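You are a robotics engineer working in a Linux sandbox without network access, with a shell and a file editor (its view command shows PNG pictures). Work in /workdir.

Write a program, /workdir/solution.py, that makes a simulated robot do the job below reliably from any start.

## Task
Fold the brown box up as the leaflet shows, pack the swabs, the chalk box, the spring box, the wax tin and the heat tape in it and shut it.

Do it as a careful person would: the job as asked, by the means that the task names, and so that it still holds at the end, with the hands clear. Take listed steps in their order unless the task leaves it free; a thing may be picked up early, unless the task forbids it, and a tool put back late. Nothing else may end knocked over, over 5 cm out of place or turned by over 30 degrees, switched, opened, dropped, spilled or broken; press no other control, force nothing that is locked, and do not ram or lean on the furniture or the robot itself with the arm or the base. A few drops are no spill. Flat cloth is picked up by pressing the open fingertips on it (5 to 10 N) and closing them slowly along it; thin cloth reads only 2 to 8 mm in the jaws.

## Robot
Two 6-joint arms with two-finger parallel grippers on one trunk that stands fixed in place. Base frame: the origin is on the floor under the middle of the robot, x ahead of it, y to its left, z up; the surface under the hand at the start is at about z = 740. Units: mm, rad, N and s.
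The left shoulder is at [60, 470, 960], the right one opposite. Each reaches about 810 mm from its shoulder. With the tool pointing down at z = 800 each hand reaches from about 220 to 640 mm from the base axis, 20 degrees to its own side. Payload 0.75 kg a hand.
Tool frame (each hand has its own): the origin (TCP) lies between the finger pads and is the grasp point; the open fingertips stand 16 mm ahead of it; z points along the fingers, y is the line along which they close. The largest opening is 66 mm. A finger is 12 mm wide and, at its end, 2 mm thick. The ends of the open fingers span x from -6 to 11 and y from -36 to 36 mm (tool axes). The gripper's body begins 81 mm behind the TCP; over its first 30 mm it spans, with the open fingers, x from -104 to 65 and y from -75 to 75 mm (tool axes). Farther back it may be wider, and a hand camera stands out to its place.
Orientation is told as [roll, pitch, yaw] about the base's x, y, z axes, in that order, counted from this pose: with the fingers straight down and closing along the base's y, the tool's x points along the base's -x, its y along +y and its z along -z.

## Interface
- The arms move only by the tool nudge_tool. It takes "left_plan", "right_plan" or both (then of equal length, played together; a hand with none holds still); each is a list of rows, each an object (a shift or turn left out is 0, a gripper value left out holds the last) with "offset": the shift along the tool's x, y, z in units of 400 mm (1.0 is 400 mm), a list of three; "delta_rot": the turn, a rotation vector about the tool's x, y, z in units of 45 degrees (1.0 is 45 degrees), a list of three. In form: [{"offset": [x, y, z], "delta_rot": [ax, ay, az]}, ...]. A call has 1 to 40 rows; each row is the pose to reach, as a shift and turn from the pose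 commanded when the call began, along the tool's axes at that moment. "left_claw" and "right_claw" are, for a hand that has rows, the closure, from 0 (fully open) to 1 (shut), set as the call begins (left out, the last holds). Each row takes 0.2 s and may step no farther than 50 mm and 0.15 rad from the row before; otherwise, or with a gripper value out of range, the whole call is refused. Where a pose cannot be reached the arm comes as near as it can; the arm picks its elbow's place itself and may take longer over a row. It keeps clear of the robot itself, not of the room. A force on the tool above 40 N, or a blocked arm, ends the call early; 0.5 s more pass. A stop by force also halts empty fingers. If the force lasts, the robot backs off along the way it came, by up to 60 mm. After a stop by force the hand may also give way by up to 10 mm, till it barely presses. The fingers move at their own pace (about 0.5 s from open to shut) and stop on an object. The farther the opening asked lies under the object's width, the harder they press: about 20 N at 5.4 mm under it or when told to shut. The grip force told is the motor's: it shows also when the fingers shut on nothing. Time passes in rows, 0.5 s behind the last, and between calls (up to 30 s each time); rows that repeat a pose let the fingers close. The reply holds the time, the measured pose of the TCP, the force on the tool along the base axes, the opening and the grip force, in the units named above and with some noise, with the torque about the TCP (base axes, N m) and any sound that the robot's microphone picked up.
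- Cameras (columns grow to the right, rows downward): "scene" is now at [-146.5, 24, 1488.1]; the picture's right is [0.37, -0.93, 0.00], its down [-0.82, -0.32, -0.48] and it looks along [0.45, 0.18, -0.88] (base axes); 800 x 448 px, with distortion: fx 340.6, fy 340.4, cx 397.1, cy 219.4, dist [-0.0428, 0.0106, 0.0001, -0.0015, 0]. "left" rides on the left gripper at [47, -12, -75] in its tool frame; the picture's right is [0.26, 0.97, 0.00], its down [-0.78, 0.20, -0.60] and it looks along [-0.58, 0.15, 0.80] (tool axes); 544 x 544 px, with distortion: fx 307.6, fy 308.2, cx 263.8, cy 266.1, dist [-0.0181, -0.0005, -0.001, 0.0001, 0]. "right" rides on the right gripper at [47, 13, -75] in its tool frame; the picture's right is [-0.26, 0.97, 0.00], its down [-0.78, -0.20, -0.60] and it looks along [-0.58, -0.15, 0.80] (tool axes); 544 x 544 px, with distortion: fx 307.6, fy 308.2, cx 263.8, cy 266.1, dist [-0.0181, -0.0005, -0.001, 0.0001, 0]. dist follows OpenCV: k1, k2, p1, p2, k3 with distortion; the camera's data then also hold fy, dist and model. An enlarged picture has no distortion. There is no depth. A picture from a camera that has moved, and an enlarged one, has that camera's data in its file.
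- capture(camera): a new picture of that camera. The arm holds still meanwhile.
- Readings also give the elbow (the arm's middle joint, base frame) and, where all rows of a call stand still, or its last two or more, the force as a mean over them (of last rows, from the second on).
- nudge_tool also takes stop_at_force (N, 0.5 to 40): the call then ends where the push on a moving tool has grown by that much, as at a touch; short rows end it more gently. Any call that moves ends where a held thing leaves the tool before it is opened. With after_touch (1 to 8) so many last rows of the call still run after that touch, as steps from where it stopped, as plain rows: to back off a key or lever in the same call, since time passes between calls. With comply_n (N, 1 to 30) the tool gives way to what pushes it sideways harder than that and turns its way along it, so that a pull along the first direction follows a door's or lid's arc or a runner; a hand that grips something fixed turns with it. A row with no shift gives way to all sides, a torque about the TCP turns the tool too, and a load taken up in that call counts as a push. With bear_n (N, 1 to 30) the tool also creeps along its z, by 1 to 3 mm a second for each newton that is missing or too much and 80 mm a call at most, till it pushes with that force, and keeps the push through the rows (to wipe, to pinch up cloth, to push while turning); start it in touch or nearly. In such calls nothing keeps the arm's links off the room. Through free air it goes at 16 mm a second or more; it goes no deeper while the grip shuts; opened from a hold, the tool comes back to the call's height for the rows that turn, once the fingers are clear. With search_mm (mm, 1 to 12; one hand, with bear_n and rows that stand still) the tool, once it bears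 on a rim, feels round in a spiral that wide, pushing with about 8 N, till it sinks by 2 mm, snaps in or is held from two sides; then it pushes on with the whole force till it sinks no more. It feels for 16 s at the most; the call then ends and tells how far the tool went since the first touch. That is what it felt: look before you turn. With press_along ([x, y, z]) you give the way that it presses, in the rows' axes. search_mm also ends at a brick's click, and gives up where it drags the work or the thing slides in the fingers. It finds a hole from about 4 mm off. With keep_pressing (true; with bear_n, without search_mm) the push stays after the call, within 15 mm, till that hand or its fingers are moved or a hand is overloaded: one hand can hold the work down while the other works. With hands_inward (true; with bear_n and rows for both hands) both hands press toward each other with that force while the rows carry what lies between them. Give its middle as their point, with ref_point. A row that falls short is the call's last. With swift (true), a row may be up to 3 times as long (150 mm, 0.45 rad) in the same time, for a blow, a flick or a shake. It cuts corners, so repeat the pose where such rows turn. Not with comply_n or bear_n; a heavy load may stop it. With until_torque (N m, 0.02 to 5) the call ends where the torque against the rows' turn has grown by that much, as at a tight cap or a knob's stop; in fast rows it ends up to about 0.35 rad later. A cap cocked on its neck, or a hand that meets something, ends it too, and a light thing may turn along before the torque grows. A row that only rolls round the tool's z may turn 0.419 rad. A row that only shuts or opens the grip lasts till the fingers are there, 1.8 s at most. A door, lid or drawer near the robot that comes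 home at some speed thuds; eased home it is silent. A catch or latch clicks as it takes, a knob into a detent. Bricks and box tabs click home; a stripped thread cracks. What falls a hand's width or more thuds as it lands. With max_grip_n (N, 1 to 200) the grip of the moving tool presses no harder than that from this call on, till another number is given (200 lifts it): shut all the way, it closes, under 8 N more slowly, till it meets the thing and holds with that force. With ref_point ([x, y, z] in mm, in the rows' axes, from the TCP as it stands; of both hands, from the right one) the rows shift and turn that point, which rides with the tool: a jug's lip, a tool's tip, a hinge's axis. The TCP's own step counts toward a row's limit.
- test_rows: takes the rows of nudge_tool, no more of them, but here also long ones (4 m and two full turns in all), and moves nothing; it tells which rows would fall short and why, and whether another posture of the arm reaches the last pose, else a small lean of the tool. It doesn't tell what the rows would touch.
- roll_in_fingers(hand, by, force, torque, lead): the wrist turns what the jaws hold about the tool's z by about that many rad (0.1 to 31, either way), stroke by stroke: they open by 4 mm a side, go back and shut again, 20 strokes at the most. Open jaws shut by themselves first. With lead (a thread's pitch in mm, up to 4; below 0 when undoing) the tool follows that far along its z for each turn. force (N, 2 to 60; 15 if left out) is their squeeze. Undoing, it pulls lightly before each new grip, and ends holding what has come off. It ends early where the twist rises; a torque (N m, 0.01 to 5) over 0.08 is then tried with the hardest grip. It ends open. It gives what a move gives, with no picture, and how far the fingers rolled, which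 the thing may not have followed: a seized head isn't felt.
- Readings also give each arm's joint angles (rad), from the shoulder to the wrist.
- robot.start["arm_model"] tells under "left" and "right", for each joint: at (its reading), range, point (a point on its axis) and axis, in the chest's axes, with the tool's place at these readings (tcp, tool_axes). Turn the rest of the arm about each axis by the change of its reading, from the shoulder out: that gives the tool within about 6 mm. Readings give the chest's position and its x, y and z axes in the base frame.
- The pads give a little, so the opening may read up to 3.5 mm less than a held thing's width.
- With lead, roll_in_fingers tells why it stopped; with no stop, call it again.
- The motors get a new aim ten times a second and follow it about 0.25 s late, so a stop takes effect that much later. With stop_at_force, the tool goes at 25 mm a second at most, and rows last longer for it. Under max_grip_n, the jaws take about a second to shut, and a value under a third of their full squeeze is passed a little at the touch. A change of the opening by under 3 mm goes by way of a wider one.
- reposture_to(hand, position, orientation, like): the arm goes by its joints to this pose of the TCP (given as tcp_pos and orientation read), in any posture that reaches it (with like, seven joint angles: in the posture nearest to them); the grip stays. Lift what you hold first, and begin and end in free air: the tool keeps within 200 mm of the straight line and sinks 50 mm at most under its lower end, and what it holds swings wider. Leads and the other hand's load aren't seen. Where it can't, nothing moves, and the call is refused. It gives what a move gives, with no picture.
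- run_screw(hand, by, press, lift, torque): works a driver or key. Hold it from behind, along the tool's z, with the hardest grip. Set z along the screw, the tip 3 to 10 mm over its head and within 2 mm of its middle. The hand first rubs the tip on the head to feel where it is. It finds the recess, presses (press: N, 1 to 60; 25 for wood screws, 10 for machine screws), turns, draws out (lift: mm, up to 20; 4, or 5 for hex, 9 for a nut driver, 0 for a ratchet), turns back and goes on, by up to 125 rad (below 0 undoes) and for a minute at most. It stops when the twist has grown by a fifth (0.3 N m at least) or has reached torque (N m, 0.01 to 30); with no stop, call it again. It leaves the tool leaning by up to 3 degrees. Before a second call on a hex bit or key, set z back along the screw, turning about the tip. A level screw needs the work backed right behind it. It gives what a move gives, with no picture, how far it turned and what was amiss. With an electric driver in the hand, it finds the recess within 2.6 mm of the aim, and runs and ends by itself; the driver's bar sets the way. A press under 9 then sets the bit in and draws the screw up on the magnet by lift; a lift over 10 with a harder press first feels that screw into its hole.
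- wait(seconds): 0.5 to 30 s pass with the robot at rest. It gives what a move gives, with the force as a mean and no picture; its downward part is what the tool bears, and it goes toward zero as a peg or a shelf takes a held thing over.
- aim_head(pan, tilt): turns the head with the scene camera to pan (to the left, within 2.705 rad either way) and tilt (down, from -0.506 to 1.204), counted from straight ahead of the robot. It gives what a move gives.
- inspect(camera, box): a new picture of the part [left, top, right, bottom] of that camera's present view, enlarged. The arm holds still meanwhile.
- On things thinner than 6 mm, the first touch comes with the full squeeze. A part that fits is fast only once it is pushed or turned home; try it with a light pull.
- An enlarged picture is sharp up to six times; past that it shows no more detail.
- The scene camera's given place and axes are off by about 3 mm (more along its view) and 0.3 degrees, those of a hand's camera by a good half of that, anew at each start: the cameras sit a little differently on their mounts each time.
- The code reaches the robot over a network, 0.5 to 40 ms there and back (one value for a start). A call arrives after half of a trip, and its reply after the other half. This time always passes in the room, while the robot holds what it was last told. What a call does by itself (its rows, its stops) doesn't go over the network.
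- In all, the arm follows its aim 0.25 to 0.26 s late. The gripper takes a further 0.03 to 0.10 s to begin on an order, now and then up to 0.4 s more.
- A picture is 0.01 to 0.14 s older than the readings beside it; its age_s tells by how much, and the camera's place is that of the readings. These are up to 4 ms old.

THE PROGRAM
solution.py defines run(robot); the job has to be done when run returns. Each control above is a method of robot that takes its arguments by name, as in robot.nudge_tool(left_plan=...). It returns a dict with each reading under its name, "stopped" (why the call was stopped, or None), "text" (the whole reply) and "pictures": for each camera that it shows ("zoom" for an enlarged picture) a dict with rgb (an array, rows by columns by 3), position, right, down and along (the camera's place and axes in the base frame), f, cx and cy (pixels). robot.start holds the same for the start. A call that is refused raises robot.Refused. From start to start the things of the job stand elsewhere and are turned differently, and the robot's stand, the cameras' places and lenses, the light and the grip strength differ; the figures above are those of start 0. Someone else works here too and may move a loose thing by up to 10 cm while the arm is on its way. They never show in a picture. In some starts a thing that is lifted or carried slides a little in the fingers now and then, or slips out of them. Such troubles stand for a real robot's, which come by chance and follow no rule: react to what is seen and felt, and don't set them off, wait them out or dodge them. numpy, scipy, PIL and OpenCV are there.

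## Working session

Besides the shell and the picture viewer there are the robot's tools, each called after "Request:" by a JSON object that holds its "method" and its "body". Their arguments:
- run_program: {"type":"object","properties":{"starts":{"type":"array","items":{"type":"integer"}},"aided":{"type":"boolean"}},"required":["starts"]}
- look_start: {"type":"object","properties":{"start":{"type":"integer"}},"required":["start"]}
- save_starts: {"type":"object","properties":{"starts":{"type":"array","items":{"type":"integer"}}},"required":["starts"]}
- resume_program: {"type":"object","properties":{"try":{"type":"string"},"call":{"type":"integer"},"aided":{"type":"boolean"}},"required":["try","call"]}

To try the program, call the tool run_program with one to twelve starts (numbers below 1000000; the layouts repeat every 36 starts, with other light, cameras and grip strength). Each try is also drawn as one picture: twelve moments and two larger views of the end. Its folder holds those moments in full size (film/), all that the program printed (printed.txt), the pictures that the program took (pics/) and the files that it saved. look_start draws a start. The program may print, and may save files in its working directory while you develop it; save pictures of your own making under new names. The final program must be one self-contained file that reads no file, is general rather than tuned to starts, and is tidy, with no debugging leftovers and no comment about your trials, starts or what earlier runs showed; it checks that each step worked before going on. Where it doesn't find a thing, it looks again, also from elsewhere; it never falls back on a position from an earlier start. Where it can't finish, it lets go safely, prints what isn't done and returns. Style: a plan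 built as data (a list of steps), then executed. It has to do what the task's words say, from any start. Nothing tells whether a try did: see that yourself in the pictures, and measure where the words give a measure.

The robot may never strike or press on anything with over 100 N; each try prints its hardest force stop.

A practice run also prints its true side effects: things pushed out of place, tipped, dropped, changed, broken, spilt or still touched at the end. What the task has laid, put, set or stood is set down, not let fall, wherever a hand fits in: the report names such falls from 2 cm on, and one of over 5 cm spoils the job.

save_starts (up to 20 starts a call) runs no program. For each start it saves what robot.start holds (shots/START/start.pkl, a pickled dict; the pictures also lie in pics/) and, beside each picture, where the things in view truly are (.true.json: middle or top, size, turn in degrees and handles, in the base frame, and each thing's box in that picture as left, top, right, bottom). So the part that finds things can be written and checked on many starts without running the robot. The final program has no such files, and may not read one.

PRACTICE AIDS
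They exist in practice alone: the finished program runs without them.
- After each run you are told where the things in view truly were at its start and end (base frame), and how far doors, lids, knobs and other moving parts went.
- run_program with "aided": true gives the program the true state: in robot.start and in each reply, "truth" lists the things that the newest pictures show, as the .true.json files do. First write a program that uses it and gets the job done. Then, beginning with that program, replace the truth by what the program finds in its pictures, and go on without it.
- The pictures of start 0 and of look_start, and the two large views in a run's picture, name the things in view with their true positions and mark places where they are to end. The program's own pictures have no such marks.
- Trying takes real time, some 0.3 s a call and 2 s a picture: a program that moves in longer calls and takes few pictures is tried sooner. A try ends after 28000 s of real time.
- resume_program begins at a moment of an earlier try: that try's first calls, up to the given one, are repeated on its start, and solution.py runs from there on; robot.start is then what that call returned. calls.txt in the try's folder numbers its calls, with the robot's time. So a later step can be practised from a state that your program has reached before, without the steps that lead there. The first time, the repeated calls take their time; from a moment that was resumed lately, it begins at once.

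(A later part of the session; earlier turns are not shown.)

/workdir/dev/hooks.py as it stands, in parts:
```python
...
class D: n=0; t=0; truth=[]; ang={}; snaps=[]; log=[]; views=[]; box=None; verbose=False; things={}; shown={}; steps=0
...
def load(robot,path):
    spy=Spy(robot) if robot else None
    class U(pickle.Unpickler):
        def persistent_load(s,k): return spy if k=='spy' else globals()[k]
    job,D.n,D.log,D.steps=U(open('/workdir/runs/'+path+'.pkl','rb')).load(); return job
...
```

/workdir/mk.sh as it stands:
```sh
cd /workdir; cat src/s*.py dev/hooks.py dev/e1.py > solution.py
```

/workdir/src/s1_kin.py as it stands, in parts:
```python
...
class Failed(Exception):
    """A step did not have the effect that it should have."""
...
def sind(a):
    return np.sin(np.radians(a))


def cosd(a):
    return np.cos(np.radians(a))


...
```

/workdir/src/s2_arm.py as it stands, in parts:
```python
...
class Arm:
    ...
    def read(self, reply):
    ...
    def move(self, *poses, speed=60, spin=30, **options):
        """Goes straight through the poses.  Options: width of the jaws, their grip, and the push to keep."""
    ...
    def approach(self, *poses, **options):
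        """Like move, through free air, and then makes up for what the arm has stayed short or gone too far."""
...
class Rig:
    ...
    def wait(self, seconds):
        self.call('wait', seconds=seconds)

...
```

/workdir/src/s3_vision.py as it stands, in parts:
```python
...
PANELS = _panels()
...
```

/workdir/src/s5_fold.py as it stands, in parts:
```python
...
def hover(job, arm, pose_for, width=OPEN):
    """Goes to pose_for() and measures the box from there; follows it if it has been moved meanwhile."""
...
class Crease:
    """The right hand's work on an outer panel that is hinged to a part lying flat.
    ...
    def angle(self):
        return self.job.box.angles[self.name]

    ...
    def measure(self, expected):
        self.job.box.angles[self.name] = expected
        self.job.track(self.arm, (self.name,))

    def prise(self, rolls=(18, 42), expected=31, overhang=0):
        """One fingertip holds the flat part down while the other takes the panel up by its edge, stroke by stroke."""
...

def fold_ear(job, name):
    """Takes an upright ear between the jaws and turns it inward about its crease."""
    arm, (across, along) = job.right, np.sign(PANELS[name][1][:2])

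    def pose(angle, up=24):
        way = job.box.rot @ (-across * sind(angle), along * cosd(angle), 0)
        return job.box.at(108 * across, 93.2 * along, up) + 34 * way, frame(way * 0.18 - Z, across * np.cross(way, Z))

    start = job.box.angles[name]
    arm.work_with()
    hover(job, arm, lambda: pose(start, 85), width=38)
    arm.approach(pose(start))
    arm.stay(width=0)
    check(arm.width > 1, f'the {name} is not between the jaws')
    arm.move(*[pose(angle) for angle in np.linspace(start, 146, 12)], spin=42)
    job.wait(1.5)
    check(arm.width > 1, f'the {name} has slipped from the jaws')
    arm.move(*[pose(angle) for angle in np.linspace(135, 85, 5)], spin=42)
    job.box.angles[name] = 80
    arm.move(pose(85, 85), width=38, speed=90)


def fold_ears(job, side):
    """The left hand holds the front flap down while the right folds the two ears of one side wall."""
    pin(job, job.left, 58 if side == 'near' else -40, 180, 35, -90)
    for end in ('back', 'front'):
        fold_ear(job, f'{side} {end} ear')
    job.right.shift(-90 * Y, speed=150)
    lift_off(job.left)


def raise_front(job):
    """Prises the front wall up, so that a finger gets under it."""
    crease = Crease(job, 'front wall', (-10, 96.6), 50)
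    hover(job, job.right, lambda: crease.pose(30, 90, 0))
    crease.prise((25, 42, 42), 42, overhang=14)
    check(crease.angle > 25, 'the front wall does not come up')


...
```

```bash
cd /workdir && cat dev/hooks.py dev/e1.py dev/dry.py
```

```text
# ---- DEV
import sys,pickle,os,re; sys.path.insert(0,'/workdir/dev')
from vis0 import true_box
np.set_printoptions(precision=1,suppress=True,linewidth=200)
SHORT={'right side':'nS','left side':'fS','front wall':'FW','back wall':'BW','wall top':'WT','inner wall':'IW','right front ear':'nF','left front ear':'fF','right back ear':'nB','left back ear':'fB','lid':'lid','lid flap':'flap','right lid wing':'nW','left lid wing':'fW'}
class D: n=0; t=0; truth=[]; ang={}; snaps=[]; log=[]; views=[]; box=None; verbose=False; things={}; shown={}; steps=0
def tstr(full=False):
    if D.box is None: return ''
    return 'B%.0f,%.0f,%.0f,%.0f t%d '%(*D.box['centre'],wrap(D.box['yaw']+180),D.box['tilt'])+' '.join('%s=%.0f'%(k,v) for k,v in D.ang.items() if (abs(v)>1.5 if full else abs(v-D.shown.get(k,0))>1.5) and not D.shown.update({k:v}))
def st(tag,a): print(D.n,'%.0f'%D.t,tag,a.name[0],'e',a.pose[0]-a.aim[0],'z%.1f'%(a.pose[0][2]-740),'w',a.width,'F',np.round(a.force).astype(int),tstr())
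class Spy:
    def __init__(s,robot): s.r=robot; s.start=robot.start; s.Refused=robot.Refused; s.note(robot.start)
    def note(s,r):
        D.t=r.get('time_s',D.t)
        if r.get('truth'):
            D.truth=r['truth']; D.ang={}
            for t in r['truth']:
                D.things[t['name']]=t
                if t['name']=='brown box': D.box=t
            for k,v in SHORT.items():
                for t in r['truth']:
                    if t['name'][10:]==k: D.ang[v]=t['now']
    def __getattr__(s,name):
        def f(**k):
            r=getattr(s.r,name)(**k); D.n+=1; s.note(r); D.last=r
            ex=[l for l in r.get('text','').split('\n') if re.search('sound|heard|short|click',l)]
            if r.get('stopped') or ex: print('!!',D.n,str(r.get('stopped'))[:90],str(ex)[:200])
            return r
        return f
_play0=Arm._play
def _play1(a,*p,**k):
    try: _play0(a,*p,**k)
    finally:
        D.log.append((D.n,a.name,a.q,a.goal,a.order,a.heading,a.force,a.width,a.run,a.push))
        if D.verbose:
            f=sys._getframe(1)
            while f.f_code.co_name in('move','stay','swing','travel','approach','press','shift'): g=f; f=f.f_back
            st(f'{f.f_code.co_name}+{f.f_lineno-f.f_code.co_firstlineno}',a)
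Arm._play=_play1
_look0=Rig.look
def _look1(*p,**k): v=_look0(*p,**k); D.views.append(v); return v
Rig.look=_look1
def tile(im,tag):
    s=min(533/im.shape[1],299/im.shape[0]); im=cv2.resize(im,None,fx=s,fy=s,interpolation=cv2.INTER_AREA)[:299,:533]; o=np.zeros((299,533,3),np.uint8); o[:im.shape[0],:im.shape[1]]=im
    cv2.putText(o,tag,(4,14),0,.5,(255,0,0),1,cv2.LINE_AA); D.snaps.append(o)
    k=(len(D.snaps)-1)//9; S=D.snaps[k*9:]; S=S+[o*0]*(-len(S)%3)
    cv2.imwrite(f'snaps{k}.jpg',np.vstack([np.hstack(S[i:i+3]) for i in range(0,len(S),3)])[...,::-1])
def snap(job,tag,P=None,span=133,cam='scene'):
    if cam=='scene':
        u,v=job.overview.project(P); u=np.clip(u,span/2,799-span/2); v=np.clip(v,span*.28,447-span*.28)
        im=job.call('inspect',camera='scene',box=[int(u-span/2),int(v-span*.28),int(u+span/2),int(v+span*.28)])['pictures']['zoom']['rgb']
    else: im=job.call('capture',camera=cam)['pictures'][cam]['rgb'][40:400]
    tile(im,tag); 
def draw(v,box):
    im=np.clip(v.rgb,0,255).astype(np.uint8)
    for P,c in((v.edges,(255,0,0)),(v.silhouette(box)[1],(0,0,255))):
        for p in P: cv2.circle(im,tuple(np.round(p).astype(int).tolist()),1,c,-1)
    return im
class _P(pickle.Pickler):
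    def persistent_id(s,o):
        if isinstance(o,Spy): return 'spy'
        if isinstance(o,type) and globals().get(o.__name__) is o and o.__module__==Arm.__module__: return o.__name__
def save(job,name):
    _P(open(name+'.pkl','wb')).dump((job,D.n,D.log,D.steps)); print('CHECKPOINT',name,D.n,'%.0f'%D.t,tstr(True))
def load(robot,path):
    spy=Spy(robot) if robot else None
    class U(pickle.Unpickler):
        def persistent_load(s,k): return spy if k=='spy' else globals()[k]
    job,D.n,D.log,D.steps=U(open('/workdir/runs/'+path+'.pkl','rb')).load(); return job
_track0=Job.track
def _track1(job,*p,**k):
    n=len(D.views)
    try: return _track0(job,*p,**k)
    finally:
        V=D.views[n:]
        print(D.n,'%.0f'%D.t,'track',job.box.pose,' '.join('%s=%.0f(%.0f)'%(''.join(w[0] for w in k.split()),job.box.angles[k],v) for k,v in job.doubt.items()),*[v.votes(job.box) for v in V],'|',tstr())
        if D.verbose>1:
            for v in V: tile(draw(v,job.box),str(D.n))
Job.track=_track1
def steps(job,plan,upto=99):
    job.robot.note(job.robot.start)
    for k,(f,*args) in list(enumerate(plan))[D.steps:upto]:
        try: f(job,*args)
        except Failed as e: print('FAILED',k,f.__name__,e); snap(job,'failed',job.box.at(0,0),220); save(job,'fail'); return
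        D.steps=k+1; save(job,f'c{k+1}')
PLAN=[(find_blank,),(calibrate,),(slide_blank,),(fold_panel,'far side',(106.5,-40),48.2,SIDES_POSE,8),(fold_panel,'near side',(-106.5,-40),48.2,SIDES_POSE,8),(fold_ears,'near'),(fold_ears,'far'),
 (lambda j:j.park(j.left),),(fold_panel,'wall top',(-15,148),48.7,PACKING_POSE,3),(raise_front,),(roll_front,)]
def run(robot):
    job=load(robot,'046_start23/c9'); D.verbose=1; job.box.angles.update({'wall top':76,'inner wall':3})
    steps(job,PLAN)
"""Kinematic dry run: catches Python errors and unreachable poses. Vision is stubbed."""
import sys,os,json,pickle,numpy as np,io,contextlib
os.makedirs('/tmp/dry',exist_ok=True); os.chdir('/tmp/dry')
G={'__name__':'sol'}; exec(compile(open('/workdir/solution.py').read(),'/workdir/solution.py','exec'),G); G['DRY']=True
st=int(sys.argv[1]); S=pickle.load(open(f'/workdir/shots/{st}/start.pkl','rb')); S['truth']=json.load(open(f'/workdir/shots/{st}/pics/000_scene.true.json'))['things']
def _b(*r): return np.stack(np.meshgrid(*[np.linspace(a,b,2+int(abs(b-a)/10)) for a,b in r]),-1).reshape(-1,3)
HULL=np.vstack([_b((-27,27),(-27,27),(-45,-75)),_b((-33,22),(-75,75),(-80,-108)),_b((-110,-35),(-25,25),(-92,-135)),_b((40,65),(-25,25),(-70,-92)),_b((-35,35),(-35,35),(-108,-230))])
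from scipy.spatial import cKDTree
def call(s,name,**k):
    r=dict(S); r["pictures"]=dict(S["pictures"],zoom=S["pictures"]["scene"]); HH=[]; f=sys._getframe(1); w=[]
    while f: w.append(f'{f.f_code.co_name}+{f.f_lineno-f.f_code.co_firstlineno}'); f=f.f_back
    G['D'].t+=.8+.2*len(k.get('left_plan',k.get('right_plan',[])))+k.get('seconds',0)
    for a in s.arms:
        a.q=a.goal.copy(); a.force=-a.push
        if a.name+'_claw' in k: a.width=66*(1-k[a.name+'_claw'])
        p,R=G['forward'](a.name,a.q+a.offsets); H=p+HULL@R.T; HH.append(H)
        if H[:,2].min()<744: print('DRY table',w[3:6],a.name,H[:,2].min(),file=sys.stderr)
        if (H[:,0]-.3*(H[:,2]-740)).max()>612: print('DRY leaflet',w[3:6],(H[:,0]-.3*(H[:,2]-740)).max(),file=sys.stderr)
        if ((H[:,0]<192)&(H[:,2]<845)).any(): print('DRY plate',w[3:6],a.name,file=sys.stderr)
    d=cKDTree(HH[0]).query(HH[1])[0].min()
    if d<25: print('DRY hands',w[3:6],d,file=sys.stderr)
    return r
G['Rig'].call=call; G['Arm'].regain_aim=lambda a:None
G['fit_outline']=lambda v,m,s,r:(np.zeros(len(s)),np.zeros(len(s)))
G['View'].votes=lambda *a:np.array([300,0]); G['fingertip_error']=lambda *a:0; G['check']=lambda *a:None
b=[t for t in S['truth'] if t['name']=='brown box'][0]
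G['search_box']=lambda *a:(1,np.r_[b['centre'][:2],(b['yaw']+360)%360-180])
class Rb: start=S; Refused=RuntimeError
with contextlib.redirect_stdout(sys.stdout if len(sys.argv)>2 else io.StringIO()): G['run'](Rb)
print('dry ok',int(G['D'].t),'s',len(G['D'].views),'views')
```

Request:
{"method": "resume_program", "body": {"try": "046_start23", "call": 216, "aided": true}}

```text
start 23: the program ran to its end; ended at 447 s after 53 calls; force stops 0; side effects: none; picture: runs/048_start23/film.png
truly, at the start (base frame, mm): brown box middle [437.0, -215.0, 741.0], turned -172.0 degrees; swabs middle [480.0, 182.0, 750.0], turned 115.0 degrees; brown box inside top [438.0, -217.0, 743.0], turned -172.0 degrees; chalk box middle [384.0, 276.0, 749.0], turned -116.0 degrees; spring box middle [562.0, 44.0, 750.0], turned -142.0 degrees; wax tin middle [440.0, 73.0, 750.0], turned 112.0 degrees; heat tape middle [288.0, 33.0, 749.0], turned 78.0 degrees; brown box right front ear middle [290.0, -113.0, 741.0], turned to -0.0 degrees (shut 90.0, open 0.0); brown box front wall middle [420.0, -96.0, 741.0], turned to -0.0 degrees (shut 90.0, open 0.0); brown box wall top middle [416.0, -69.0, 741.0], turned to -0.0 degrees (shut 90.0, open 0.0); brown box right side middle [308.0, -234.0, 741.0], turned to 0.0 degrees (shut 90.0, open 0.0); brown box inner wall middle [412.0, -42.0, 741.0], turned to 0.0 degrees (shut 90.0, open 0.0); brown box left front ear middle [549.0, -75.0, 741.0], turned to -0.0 degrees (shut 90.0, open 0.0); brown box right back ear middle [326.0, -353.0, 741.0], turned to 0.0 degrees (shut 90.0, open 0.0); brown box back wall middle [455.0, -335.0, 741.0], turned to -0.0 degrees (shut 90.0, open 0.0); brown box left side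 middle [567.0, -196.0, 741.0], turned to 0.0 degrees (shut 90.0, open 0.0)
truly, at the end (base frame, mm): brown box middle [389.0, -106.0, 741.0], turned -172.0 degrees; swabs middle [480.0, 182.0, 750.0], turned 115.0 degrees; brown box inside top [389.0, -108.0, 743.0], turned -172.0 degrees; chalk box middle [384.0, 276.0, 749.0], turned -116.0 degrees; spring box middle [562.0, 44.0, 750.0], turned -142.0 degrees; wax tin middle [436.0, 93.0, 750.0], turned 106.0 degrees; heat tape middle [280.0, 71.0, 749.0], turned 83.0 degrees; brown box inner wall middle [373.0, 1.0, 803.0], turned to 4.5 degrees (shut 90.0, open 0.0); brown box wall top middle [371.0, 17.0, 782.0], turned to 71.5 degrees (shut 90.0, open 0.0); brown box front wall middle [373.0, 4.0, 760.0], turned to 51.5 degrees (shut 90.0, open 0.0); brown box back wall middle [406.0, -226.0, 742.0], turned to 0.0 degrees (shut 90.0, open 0.0); brown box right back ear middle [319.0, -216.0, 769.0], turned to 79.1 degrees (shut 90.0, open 0.0); brown box left back ear middle [487.0, -193.0, 770.0], turned to 77.1 degrees (shut 90.0, open 0.0); brown box left front ear middle [456.0, 3.0, 770.0], turned to 79.7 degrees (shut 90.0, open 0.0); brown box right front ear middle [294.0, -21.0, 770.0], turned to 80.0 degrees (shut 90.0, open 0.0); brown box right side middle [279.0, -122.0, 765.0], turned to 80.6 degrees (shut 90.0, open 0.0)
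truly, parts that move: brown box right front ear turns from 90 (shut) to 0 (open) degrees: -0 at the start, -0 to 126.8 on the way, 80 at the end; brown box front wall turns from 90 (shut) to 0 (open) degrees: -0 at the start, -0 to 94.1 on the way, 51.5 at the end; brown box wall top turns from 90 (shut) to 0 (open) degrees: -0 at the start, -0 to 88.9 on the way, 71.5 at the end; brown box right side turns from 90 (shut) to 0 (open) degrees: 0 at the start, 0 to 80.6 on the way, 80.6 at the end; brown box inner wall turns from 90 (shut) to 0 (open) degrees: 0 at the start, 0 to 12.8 on the way, 4.5 at the end; brown box left front ear turns from 90 (shut) to 0 (open) degrees: -0 at the start, -0 to 129.4 on the way, 79.7 at the end; brown box right back ear turns from 90 (shut) to 0 (open) degrees: 0 at the start, 0 to 79.1 on the way, 79.1 at the end; brown box back wall turns from 90 (shut) to 0 (open) degrees: -0 at the start, -0 to 0.2 on the way, 0 at the end
36 408 prise+17 r e [ 2.4 -2.2  4.3] z15.3 w 65.9 F [ -9 -11   3] B389,-105,742,8 t0 FW=48 WT=60 nF=80 fF=77
237 411 prise+19 r e [-0.6 -0.9 -3.2] z97.8 w 65.9 F [-12 -21  -1] B389,-105,742,8 t0 
239 411 track [ 384.6 -106.     8.2] fw=48(0) wt=74(2) ns=81(2) nfe=80(2) nbe=80(2) fs=79(1) ffe=78(2) fbe=78(2) [283  60] [125  24] | B389,-105,742,8 t0 
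CHECKPOINT c10 239 411 B389,-105,742,8 t0 nS=78 fS=77 FW=48 WT=60 IW=3 nF=80 fF=77 nB=79 fB=77
240 416 hover+3 r e [0.2 0.5 1.9] z81.9 w 65.9 F [11  5 -4] B389,-105,742,8 t0 
242 416 track [ 384.  -105.1    8.2] fw=48(0) wt=74(2) ns=81(2) nfe=80(2) nbe=80(2) fs=79(1) ffe=78(2) fbe=78(2) [408  19] [23 92] | B389,-105,742,8 t0 
243 419 pin+8 r e [-2.4  0.8 -0.5] z9.3 w 65.9 F [-8 -4  5] B389,-105,742,8 t0 
244 420 pin+8 r e [0.8 1.4 0. ] z9.9 w 65.9 F [-8 -4  3] B389,-105,742,8 t0 
245 421 pin+8 r e [2.4 1.2 0.5] z10.4 w 65.9 F [3 1 2] B389,-105,742,8 t0 
246 422 pin+8 r e [-0.2  0.2  1.1] z6.0 w 65.9 F [ 3 -1 18] B389,-105,741,8 t0 
247 426 hover+3 l e [-0.9  1.1  1.4] z82.6 w 49.9 F [ 1 -1  4] B389,-105,741,8 t0 
249 426 track [ 383.1 -105.6    8.1] fw=48(0) wt=73(2) ns=81(2) nfe=80(2) nbe=80(2) fs=79(1) ffe=78(2) fbe=78(2) [359  17] [76 22] | B389,-105,741,8 t0 
250 428 roll_front+19 l e [0.  1.  0.4] z62.1 w 49.9 F [-4  8  5] B389,-105,741,8 t0 
251 432 roll_front+20 l e [ 0.4 -0.8  2.9] z41.2 w 50.3 F [-10  15   8] B389,-105,741,8 t0 fS=84 FW=88 WT=82 IW=5 nF=122 fF=125
253 434 roll_front+24 l e [ 1.  -2.7  9.8] z43.7 w 47.6 F [-10  15  11] B389,-105,741,8 t0 FW=91 WT=80 IW=8 nF=125 fF=128
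255 435 roll_front+24 l e [ 1.7 -5.4 16.6] z46.4 w 44.9 F [-12  18  16] B389,-105,741,8 t0 fS=86 WT=76 IW=12
257 438 roll_front+24 l e [ 2.8 -7.9 24.4] z50.7 w 39.4 F [-7 11 21] B390,-105,741,8 t0 
259 439 roll_front+24 l e [ 4.8 -9.5 30.7] z51.6 w 33.1 F [-5  7 26] B390,-106,741,8 t0 WT=80 IW=6 nF=127
261 440 roll_front+24 l e [  5.2 -12.1  34.7] z51.9 w 21.4 F [  7 -12  16] B390,-106,741,8 t0 WT=83 IW=2
263 442 roll_front+26 l e [  6.3 -14.5  34.1] z52.1 w 0.0 F [  8 -14  16] B390,-106,741,8 t0 FW=88 WT=87 nF=120 fF=122
265 444 roll_front+28 l e [  6.5 -13.5  35.2] z53.2 w 29.6 F [-5  9  0] B390,-106,741,8 t0 FW=85 IW=5 nF=113 fF=114
266 445 lift_off+1 l e [4.2 0.9 1.3] z101.3 w 30.0 F [ 3 -2 -6] B390,-106,741,8 t0 fS=80 FW=52 WT=72 nF=80 fF=80
269 447 lift_off+1 r e [-3.4 -0.7 -5.3] z74.7 w 65.9 F [-1  0 -6] B389,-106,741,8 t0 nS=81
CHECKPOINT c11 269 447 B389,-106,741,8 t0 nS=81 FW=52 WT=72 IW=4 nF=80 fF=80 nB=79 fB=77
```

View /workdir/runs/048_start23/snaps0.jpg

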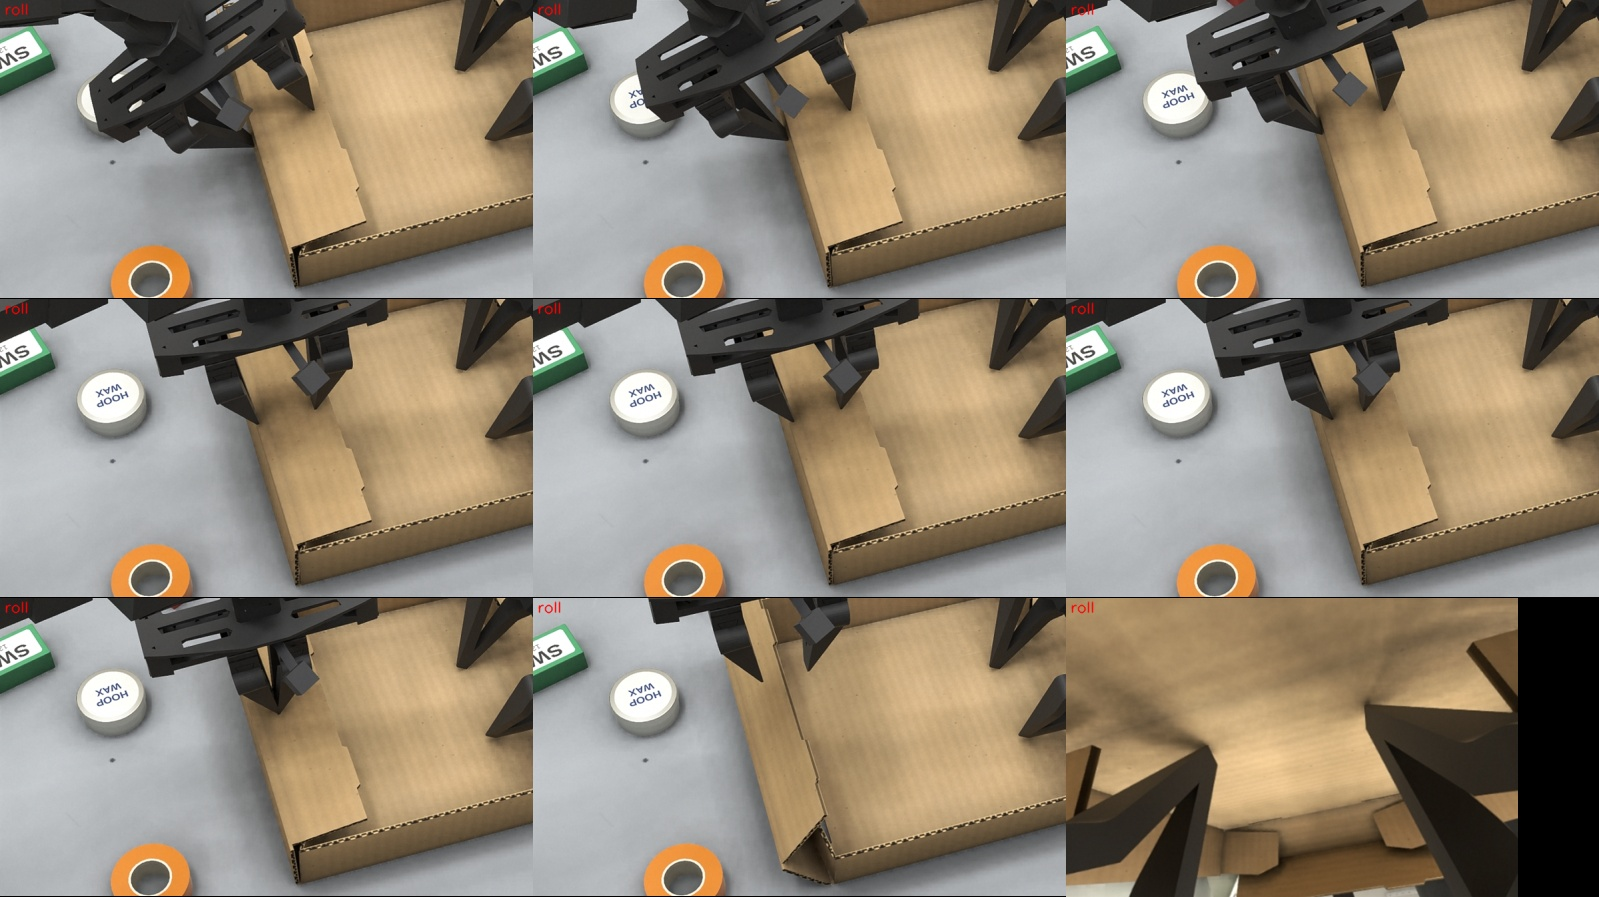

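```bash
cd /workdir && head -22 runs/048_start23/printed.txt
```

```text
217 378 hover+3 r e [ 2.6 -0.1  2.6] z92.6 w 65.9 F [16 25 -2] B390,-90,741,8 t0 nS=80 fS=80 WT=74 IW=4 nF=79 fF=77 nB=79 fB=77
219 378 track [385.4 -90.9   8.5] wt=75(0) ns=81(2) nfe=80(2) nbe=80(2) fs=80(1) ffe=78(1) fbe=77(2) [246  80] [124   8] | B390,-90,741,8 t0 
220 380 prise+5 r e [-0.9  1.5  0.8] z14.8 w 65.9 F [-5 -8  3] B390,-90,741,8 t0 
221 382 prise+6 r e [0.2 0.8 3. ] z8.8 w 65.9 F [15 25 -6] B390,-92,741,9 t0 
222 382 prise+6 r e [-0.4 -1.2 -2.2] z3.6 w 65.9 F [ -7 -11   3] B391,-93,741,9 t0 
223 383 prise+6 r e [-0.7 -1.7 -3.2] z2.6 w 65.9 F [-11 -19   2] B391,-93,741,9 t0 
224 385 prise+6 r e [-0.4 -1.7  1.1] z1.9 w 65.9 F [10 16 25] B391,-93,741,9 t0 
225 386 prise+7 r e [-0.   0.5  0. ] z1.9 w 60.1 F [11 24 24] B391,-93,741,9 t0 WT=89
226 389 prise+10 r e [-0.4 -0.2  0. ] z3.0 w 57.3 F [ 9 14 23] B390,-93,741,9 t0 FW=34
228 392 prise+13 r e [-0.8 -1.1 -0.1] z2.9 w 65.1 F [-10  -8  24] B390,-97,741,9 t0 FW=14 WT=71
229 393 prise+14 r e [-0.4 -3.6  0.2] z3.2 w 57.7 F [ 7 16 27] B390,-97,741,9 t0 
230 396 prise+15 r e [-0.8 -0.6 -2.1] z0.9 w 49.5 F [ 4  9 22] B390,-97,741,9 t0 nS=78 fS=77 FW=68 nF=84 fF=83
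232 401 prise+13 r e [ 0.1 -4.8  0.2] z3.1 w 65.5 F [-13 -17  27] B390,-101,742,8 t0 FW=33 nF=80 fF=77
233 402 prise+14 r e [ 0.5 -6.1  0.3] z3.2 w 55.4 F [ 2  8 29] B390,-99,741,8 t0 
234 405 prise+15 r e [ 0.5 -7.1 -7.2] z-4.2 w 32.4 F [ 4  7 18] B390,-99,741,8 t0 FW=94 WT=57 nF=110 fF=111
236 408 prise+17 r e [ 2.4 -2.2  4.3] z15.3 w 65.9 F [ -9 -11   3] B389,-105,742,8 t0 FW=48 WT=60 nF=80 fF=77
237 411 prise+19 r e [-0.6 -0.9 -3.2] z97.8 w 65.9 F [-12 -21  -1] B389,-105,742,8 t0 
239 411 track [ 384.6 -106.     8.2] fw=48(0) wt=74(2) ns=81(2) nfe=80(2) nbe=80(2) fs=79(1) ffe=78(2) fbe=78(2) [283  60] [125  24] | B389,-105,742,8 t0 
CHECKPOINT c10 239 411 B389,-105,742,8 t0 nS=78 fS=77 FW=48 WT=60 IW=3 nF=80 fF=77 nB=79 fB=77
240 416 hover+3 r e [0.2 0.5 1.9] z81.9 w 65.9 F [11  5 -4] B389,-105,742,8 t0 
242 416 track [ 384.  -105.1    8.2] fw=48(0) wt=74(2) ns=81(2) nfe=80(2) nbe=80(2) fs=79(1) ffe=78(2) fbe=78(2) [408  19] [23 92] | B389,-105,742,8 t0 
243 419 pin+8 r e [-2.4  0.8 -0.5] z9.3 w 65.9 F [-8 -4  5] B389,-105,742,8 t0 
```

```bash
cd /workdir && python3 - <<'E'
p='src/s5_fold.py'; s=open(p).read()
s=s.replace('''def fold_ear(job, name):''','''def square_up(job, name):
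    """Presses a side wall inward with the shut fingertips, so far that it springs back to a right angle."""
    crease, arm, over = Crease(job, name, PANELS[name][1][:2], 48.2), job.right, 157

    def pose(angle):
        return crease.pose(38 * cosd(angle) + 4 * sind(angle), 1.5 + 38 * sind(angle) - 1.5 * cosd(angle), 0)

    hover(job, arm, lambda: crease.pose(22, 85, 0), width=0)
    for _ in range(3):
        arm.approach(crease.pose(22, 85, 0), crease.pose(22, 38, 0))
        arm.move(*[pose(angle) for angle in np.linspace(85, over, 8)], speed=40)
        arm.approach(pose(over), push=-3 * Z)
        job.wait(2)
        arm.move(pose(130), crease.pose(-10, 85, 0), push=0 * Z)
        crease.measure(90)
        if crease.angle > 87.5:
            return
        over += 1.5 * (90 - crease.angle)
    raise Failed(f'the {name} does not stay upright')


def fold_ear(job, name):''')
s=s.replace('''    for end in ('back', 'front'):
        fold_ear''','''    square_up(job, f'{side} side')
    for end in ('back', 'front'):
        fold_ear''')
s=s.replace("crease.prise((25, 42, 42), 42, overhang=14)","crease.prise((25, 42), 35, overhang=14)")
open(p,'w').write(s)
p='dev/e1.py'; s=open(p).read()
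s=s.replace("job=load(robot,'046_start23/c9'); D.verbose=1; job.box.angles.update({'wall top':76,'inner wall':3})","job=load(robot,'045_start23/c5'); D.verbose=1")
open(p,'w').write(s)
E
sh mk.sh; python3 dev/dry.py 23 v | grep -E "FAILED|dry"
```

```text
dry ok 300 s 34 views
```

Request:
{"method": "resume_program", "body": {"try": "045_start23", "call": 113, "aided": true}}

```text
start 23: the program ran to its end; ended at 470 s after 173 calls; force stops 1, the hardest at 40 N; side effects: kit box is still touched; kit box front is still touched; kit box inner is still touched; picture: runs/049_start23/film.png
truly, at the start (base frame, mm): brown box middle [437.0, -215.0, 741.0], turned -172.0 degrees; swabs middle [480.0, 182.0, 750.0], turned 115.0 degrees; brown box inside top [438.0, -217.0, 743.0], turned -172.0 degrees; chalk box middle [384.0, 276.0, 749.0], turned -116.0 degrees; spring box middle [562.0, 44.0, 750.0], turned -142.0 degrees; wax tin middle [440.0, 73.0, 750.0], turned 112.0 degrees; heat tape middle [288.0, 33.0, 749.0], turned 78.0 degrees; brown box right front ear middle [290.0, -113.0, 741.0], turned to -0.0 degrees (shut 90.0, open 0.0); brown box front wall middle [420.0, -96.0, 741.0], turned to -0.0 degrees (shut 90.0, open 0.0); brown box wall top middle [416.0, -69.0, 741.0], turned to -0.0 degrees (shut 90.0, open 0.0); brown box right side middle [308.0, -234.0, 741.0], turned to 0.0 degrees (shut 90.0, open 0.0); brown box inner wall middle [412.0, -42.0, 741.0], turned to 0.0 degrees (shut 90.0, open 0.0); brown box left front ear middle [549.0, -75.0, 741.0], turned to -0.0 degrees (shut 90.0, open 0.0); brown box right back ear middle [326.0, -353.0, 741.0], turned to 0.0 degrees (shut 90.0, open 0.0); brown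 box back wall middle [455.0, -335.0, 741.0], turned to -0.0 degrees (shut 90.0, open 0.0); brown box left side middle [567.0, -196.0, 741.0], turned to 0.0 degrees (shut 90.0, open 0.0)
truly, at the end (base frame, mm): brown box middle [402.0, -116.0, 741.0], turned -175.0 degrees; swabs middle [480.0, 182.0, 750.0], turned 115.0 degrees; brown box inside top [403.0, -117.0, 743.0], turned -175.0 degrees; chalk box middle [384.0, 276.0, 749.0], turned -116.0 degrees; spring box middle [562.0, 44.0, 750.0], turned -142.0 degrees; wax tin middle [437.0, 90.0, 750.0], turned 107.0 degrees; heat tape middle [281.0, 71.0, 749.0], turned 75.0 degrees; brown box inner wall middle [393.0, -9.0, 798.0], turned to 4.1 degrees (shut 90.0, open 0.0); brown box wall top middle [392.0, 10.0, 780.0], turned to 84.3 degrees (shut 90.0, open 0.0); brown box front wall middle [393.0, -3.0, 759.0], turned to 47.7 degrees (shut 90.0, open 0.0); brown box back wall middle [413.0, -236.0, 741.0], turned to 0.1 degrees (shut 90.0, open 0.0); brown box right back ear middle [328.0, -221.0, 769.0], turned to 78.8 degrees (shut 90.0, open 0.0); brown box left back ear middle [495.0, -208.0, 770.0], turned to 76.9 degrees (shut 90.0, open 0.0); brown box left front ear middle [476.0, -10.0, 770.0], turned to 78.4 degrees (shut 90.0, open 0.0); brown box right front ear middle [314.0, -25.0, 769.0], turned to 80.6 degrees (shut 90.0, open 0.0); brown box right side middle [293.0, -125.0, 765.0], turned to 82.8 degrees (shut 90.0, open 0.0)
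truly, parts that move: brown box right front ear turns from 90 (shut) to 0 (open) degrees: -0 at the start, -53.7 to 144.5 on the way, 80.6 at the end; brown box front wall turns from 90 (shut) to 0 (open) degrees: -0 at the start, -1.2 to 68.7 on the way, 47.7 at the end; brown box wall top turns from 90 (shut) to 0 (open) degrees: -0 at the start, -0.2 to 127 on the way, 84.3 at the end; brown box right side turns from 90 (shut) to 0 (open) degrees: 0 at the start, 0 to 155.8 on the way, 82.8 at the end; brown box inner wall turns from 90 (shut) to 0 (open) degrees: 0 at the start, -1.5 to 14.9 on the way, 4.1 at the end; brown box left front ear turns from 90 (shut) to 0 (open) degrees: -0 at the start, -31.5 to 139.3 on the way, 78.4 at the end; brown box right back ear turns from 90 (shut) to 0 (open) degrees: 0 at the start, -54 to 142.7 on the way, 78.8 at the end; brown box back wall turns from 90 (shut) to 0 (open) degrees: -0 at the start, -0.6 to 0.1 on the way, 0.1 at the end
e [0.6 4.  2.4] z16.4 w 65.9 F [4 5 2] B389,-92,742,8 t0 
261 431 prise+6 r e [-0.1  0.6  1.5] z7.3 w 65.9 F [16 23 -6] B389,-93,741,8 t0 
262 432 prise+6 r e [ 0.1 -0.3 -0.2] z5.6 w 65.9 F [15 23 -6] B390,-94,741,8 t0 
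263 433 prise+6 r e [-0.8 -1.2  1.1] z1.9 w 65.9 F [ -8 -13  26] B390,-95,741,8 t0 WT=73
264 434 prise+7 r e [-0.   0.4  0.2] z2.1 w 60.1 F [-2  2 24] B390,-95,741,8 t0 WT=90
265 437 prise+10 r e [-0.5 -0.4  0.2] z3.1 w 57.3 F [ 6 11 24] B390,-95,741,8 t0 nS=87 fS=85 FW=34
267 441 prise+13 r e [-0.9 -0.7 -0. ] z2.9 w 65.1 F [-8 -9 23] B389,-98,741,8 t0 FW=14 WT=72
268 442 prise+14 r e [-0.4 -3.4  0.1] z3.0 w 57.3 F [ 5 14 28] B389,-98,741,8 t0 
269 445 prise+15 r e [-0.7 -0.2 -2. ] z0.9 w 49.1 F [ 4  9 21] B389,-98,741,8 t0 nS=84 fS=81 FW=69 nF=86 fF=85
271 448 prise+17 r e [ 1.9 -0.7  6.6] z17.5 w 65.9 F [ -8 -12   3] B388,-104,741,7 t0 FW=34 nF=80 fF=77
272 451 prise+19 r e [-0.3  0.1 -1.3] z99.7 w 65.9 F [-12 -19  -2] B388,-104,741,7 t0 
274 451 track [ 384.8 -105.7    7.5] fw=33(0) wt=76(1) ns=90(2) nfe=80(2) nbe=80(2) fs=84(1) ffe=78(1) fbe=78(2) [263  42] [115   9] | B388,-104,741,7 t0 
CHECKPOINT c10 274 451 B388,-104,741,7 t0 nS=84 fS=81 FW=34 WT=72 IW=4 nF=80 fF=77 nB=79 fB=77
275 456 hover+3 r e [-0.8 -0.6  0.4] z80.4 w 65.9 F [10  4 -5] B388,-104,741,7 t0 
277 456 track [ 383.4 -103.7    7.4] fw=35(1) wt=75(1) ns=90(2) nfe=80(2) nbe=80(2) fs=83(1) ffe=78(1) fbe=78(2) [414  13] [40 31] | B388,-104,741,7 t0 
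278 459 pin+8 r e [1.5 1.7 0. ] z9.9 w 65.9 F [-4 -4  5] B389,-104,741,8 t0 
279 460 pin+8 r e [ 0.5  1.2 -0.5] z9.4 w 65.9 F [ 9  3 -7] B389,-104,741,8 t0 
280 461 pin+8 r e [-0.   0.9  1. ] z5.8 w 65.9 F [ 1 -3 22] B389,-104,741,8 t0 
281 465 hover+3 l e [ 0.7 -0.2  1.8] z80.6 w 49.9 F [1 0 4] B389,-104,741,7 t0 
283 465 track [ 382.6 -105.6    7.5] fw=35(0) wt=74(1) ns=90(2) nfe=80(2) nbe=80(2) fs=83(0) ffe=78(2) fbe=78(2) [375   9] [90  9] | B389,-104,741,7 t0 
284 468 roll_front+19 l e [0.7 0.7 0.2] z59.6 w 49.9 F [-5  6  5] B389,-104,741,7 t0 
!! 285 stopped in row 11 (left hand): the force on the tool passed its limit at 40 N (the reading []
285 470 roll_front+20 l e [0. 0. 0.] z54.2 w 49.9 F [ 3 -2  1] B402,-116,741,5 t0 FW=48 WT=84
FAILED 10 roll_front a move ended early: stopped in row 11 (left hand): the force on the tool passed its limit at 40 N (the readings are from after the stop); the commanded pose is now the measured one
CHECKPOINT fail 286 470 B402,-116,741,5 t0 nS=83 FW=48 WT=84 IW=4 nF=81 fF=78 nB=79 fB=77
```

```bash
cd /workdir && grep -E "square_up|track|CHECK" runs/049_start23/printed.txt | cut -c1-190 | head -60
```

```text
116 191 track [ 413.7 -216.1    0.4] ns=80(2) fs=81(0) [405   8] [199  11] | B419,-216,742,1 t0 
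123 199 track [ 414.2 -217.1    0.5] ns=80(2) fs=81(1) [342   3] [21  1] | B419,-216,742,1 t0 
124 201 square_up+9 r e [ 0.5 -1.3 -0.7] z37.3 w 0.0 F [2 2 6] B419,-216,742,1 t0 
125 202 square_up+9 r e [-0.1 -1.1 -0.9] z37.1 w 0.0 F [-2 -3  2] B419,-216,742,1 t0 
126 205 square_up+10 r e [-4.4  1.9  7.3] z25.0 w 0.0 F [-18 -13  25] B421,-216,741,1 t0 nS=142 nF=-9 nB=-9
127 206 square_up+11 r e [-2.8  2.   5.5] z23.2 w 0.0 F [-11  -8  24] B421,-215,741,1 t0 nS=146 nF=-18 nB=-18
128 207 square_up+11 r e [-2.   2.   3.8] z21.5 w 0.0 F [-7 -3 30] B421,-215,741,1 t0 nS=148 nF=-25 nB=-25
129 208 square_up+11 r e [-1.2  1.8  2.7] z20.4 w 0.0 F [-10  -4  32] B421,-215,741,1 t0 nS=150 nF=-31 nB=-31
131 212 square_up+13 r e [ 6.1 -0.2 -2.8] z82.2 w 0.0 F [ 0 -1 -8] B421,-216,742,1 t0 nS=90 nF=-25 nB=-25
133 212 track [ 416.4 -216.1    0.9] ns=89(1) fs=81(1) [368  28] [34  0] | B421,-216,742,1 t0 
137 219 track [ 416.4 -217.4    0.9] ns=90(0) fs=81(1) [389  28] [95 29] | B421,-216,742,1 t0 
147 239 track [ 415.9 -216.5    1. ] ns=92(1) nbe=80(2) fs=80(1) [298  18] [60 34] | B421,-216,742,1 t0 
CHECKPOINT c6 157 260 B420,-215,742,1 t0 nS=90 fS=80 nF=80 nB=79
160 262 track [ 414.7 -216.4    1. ] ns=90(0) nfe=80(2) nbe=80(2) fs=80(0) [376   4] [297   7] | B420,-215,742,1 t0 
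167 272 track [ 415.7 -216.8    0.9] ns=90(2) nfe=80(2) nbe=80(2) fs=81(1) [410  10] [33  1] | B421,-216,742,1 t0 
168 274 square_up+9 r e [ 0.2 -0.9 -0.2] z37.8 w 0.0 F [4 2 4] B421,-216,742,1 t0 
169 277 square_up+10 r e [ 9.  -2.1  9. ] z26.7 w 0.0 F [11  4  3] B420,-216,741,1 t0 fS=136 fF=-2 fB=-2
170 278 square_up+11 r e [ 8.5 -2.1  8.5] z26.2 w 0.0 F [7 1 5] B420,-216,741,1 t0 fF=-4 fB=-4
171 279 square_up+11 r e [ 7.4 -2.2  7.7] z25.4 w 0.0 F [ 0 -3  7] B420,-216,741,1 t0 fS=139 fF=-5 fB=-5
172 280 square_up+11 r e [ 6.6 -2.   6.6] z24.4 w 0.0 F [ 2 -3 12] B420,-216,741,1 t0 fS=141 fF=-8 fB=-9
174 285 square_up+13 r e [-3.9  7.2  0.4] z85.4 w 0.0 F [ 1 -1 -7] B420,-216,742,1 t0 fS=84 fF=-2 fB=-2
176 285 track [ 415.1 -216.1    0.9] ns=90(2) nfe=80(2) nbe=80(2) fs=85(1) [410   9] [38  7] | B420,-216,742,1 t0 
177 288 square_up+9 r e [-6.3  7.2 -1.9] z36.1 w 0.0 F [3 2 4] B420,-216,742,1 t0 
178 288 square_up+9 r e [-0.9  1.1 -1.8] z36.2 w 0.0 F [-15  -8   2] B420,-216,742,1 t0 
179 289 square_up+9 r e [-0.   0.3 -0.5] z37.5 w 0.0 F [12  6 -7] B420,-216,742,1 t0 
180 292 square_up+10 r e [ 9.8  0.9 11.3] z24.7 w 0.0 F [-1 -2 16] B420,-216,741,1 t0 fS=140 fF=-6 fB=-6
181 294 square_up+11 r e [ 8.9  0.9 10. ] z23.3 w 0.0 F [10  3 16] B420,-216,741,1 t0 fS=142 fF=-12 fB=-12
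182 294 square_up+11 r e [8.  0.9 9. ] z22.3 w 0.0 F [ 3 -2 20] B420,-216,741,1 t0 fS=144 fF=-17 fB=-17
183 295 square_up+11 r e [7.3 1.1 8. ] z21.3 w 0.0 F [ 3 -1 24] B420,-216,741,1 t0 fS=146 fF=-21 fB=-22
185 300 square_up+13 r e [ -7.4   2.  -12.4] z72.6 w 0.0 F [ 0  0 -7] B420,-216,742,1 t0 fS=88 fF=-12 fB=-12
187 300 track [ 414.6 -216.4    0.8] ns=90(2) nfe=80(2) nbe=80(2) fs=89(1) [413  29] [34 22] | B420,-216,742,1 t0 
190 302 track [ 414.3 -217.5    0.7] ns=90(2) nfe=80(2) nbe=80(2) fs=88(0) [418  27] [120  67] | B420,-216,742,1 t0 
201 326 track [ 417.5 -216.9    1.5] ns=90(2) nfe=80(2) nbe=80(2) fs=89(1) fbe=80(2) [375  22] [162  35] | B423,-216,742,2 t0 
CHECKPOINT c7 211 350 B425,-213,742,3 t0 nS=90 fS=88 nF=80 fF=77 fB=77
CHECKPOINT c8 213 356 B425,-213,742,3 t0 nS=90 fS=88 nF=80 fF=77 nB=79 fB=77
216 358 track [ 419.9 -213.3    2.7] ns=90(2) nfe=80(2) nbe=80(2) fs=89(0) ffe=80(2) fbe=78(1) [394  15] [130   2] | B425,-213,742,3 t0 
231 381 track [ 418.9 -220.9    2.6] wt=15(1) ns=90(2) nfe=80(2) nbe=80(2) fs=89(0) ffe=80(2) fbe=78(2) [256  23] [107   5] | B424,-220,742,3 t0 
244 402 track [ 417.6 -236.4    2.4] wt=23(0) ns=90(2) nfe=80(2) nbe=80(2) fs=89(0) ffe=80(2) fbe=78(2) [248  15] [117   5] | B423,-235,742,2 t0 
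256 425 track [384.5 -93.4   7.7] wt=77(0) ns=90(2) nfe=80(2) nbe=80(2) fs=88(1) ffe=80(2) fbe=78(2) [256  64] [126   8] | B389,-92,742,8 t0 
CHECKPOINT c9 256 425 B389,-92,742,8 t0 nS=90 fS=88 WT=75 IW=3 nF=80 fF=77 nB=79 fB=77
259 427 track [384.7 -93.    7.7] wt=78(0) ns=90(2) nfe=80(2) nbe=80(2) fs=88(0) ffe=79(1) fbe=78(2) [250  51] [129   7] | B389,-92,742,8 t0 
274 451 track [ 384.8 -105.7    7.5] fw=33(0) wt=76(1) ns=90(2) nfe=80(2) nbe=80(2) fs=84(1) ffe=78(1) fbe=78(2) [263  42] [115   9] | B388,-104,741,7 t0 
CHECKPOINT c10 274 451 B388,-104,741,7 t0 nS=84 fS=81 FW=34 WT=72 IW=4 nF=80 fF=77 nB=79 fB=77
277 456 track [ 383.4 -103.7    7.4] fw=35(1) wt=75(1) ns=90(2) nfe=80(2) nbe=80(2) fs=83(1) ffe=78(1) fbe=78(2) [414  13] [40 31] | B388,-104,741,7 t0 
283 465 track [ 382.6 -105.6    7.5] fw=35(0) wt=74(1) ns=90(2) nfe=80(2) nbe=80(2) fs=83(0) ffe=78(2) fbe=78(2) [375   9] [90  9] | B389,-104,741,7 t0 
CHECKPOINT fail 286 470 B402,-116,741,5 t0 nS=83 FW=48 WT=84 IW=4 nF=81 fF=78 nB=79 fB=77
```

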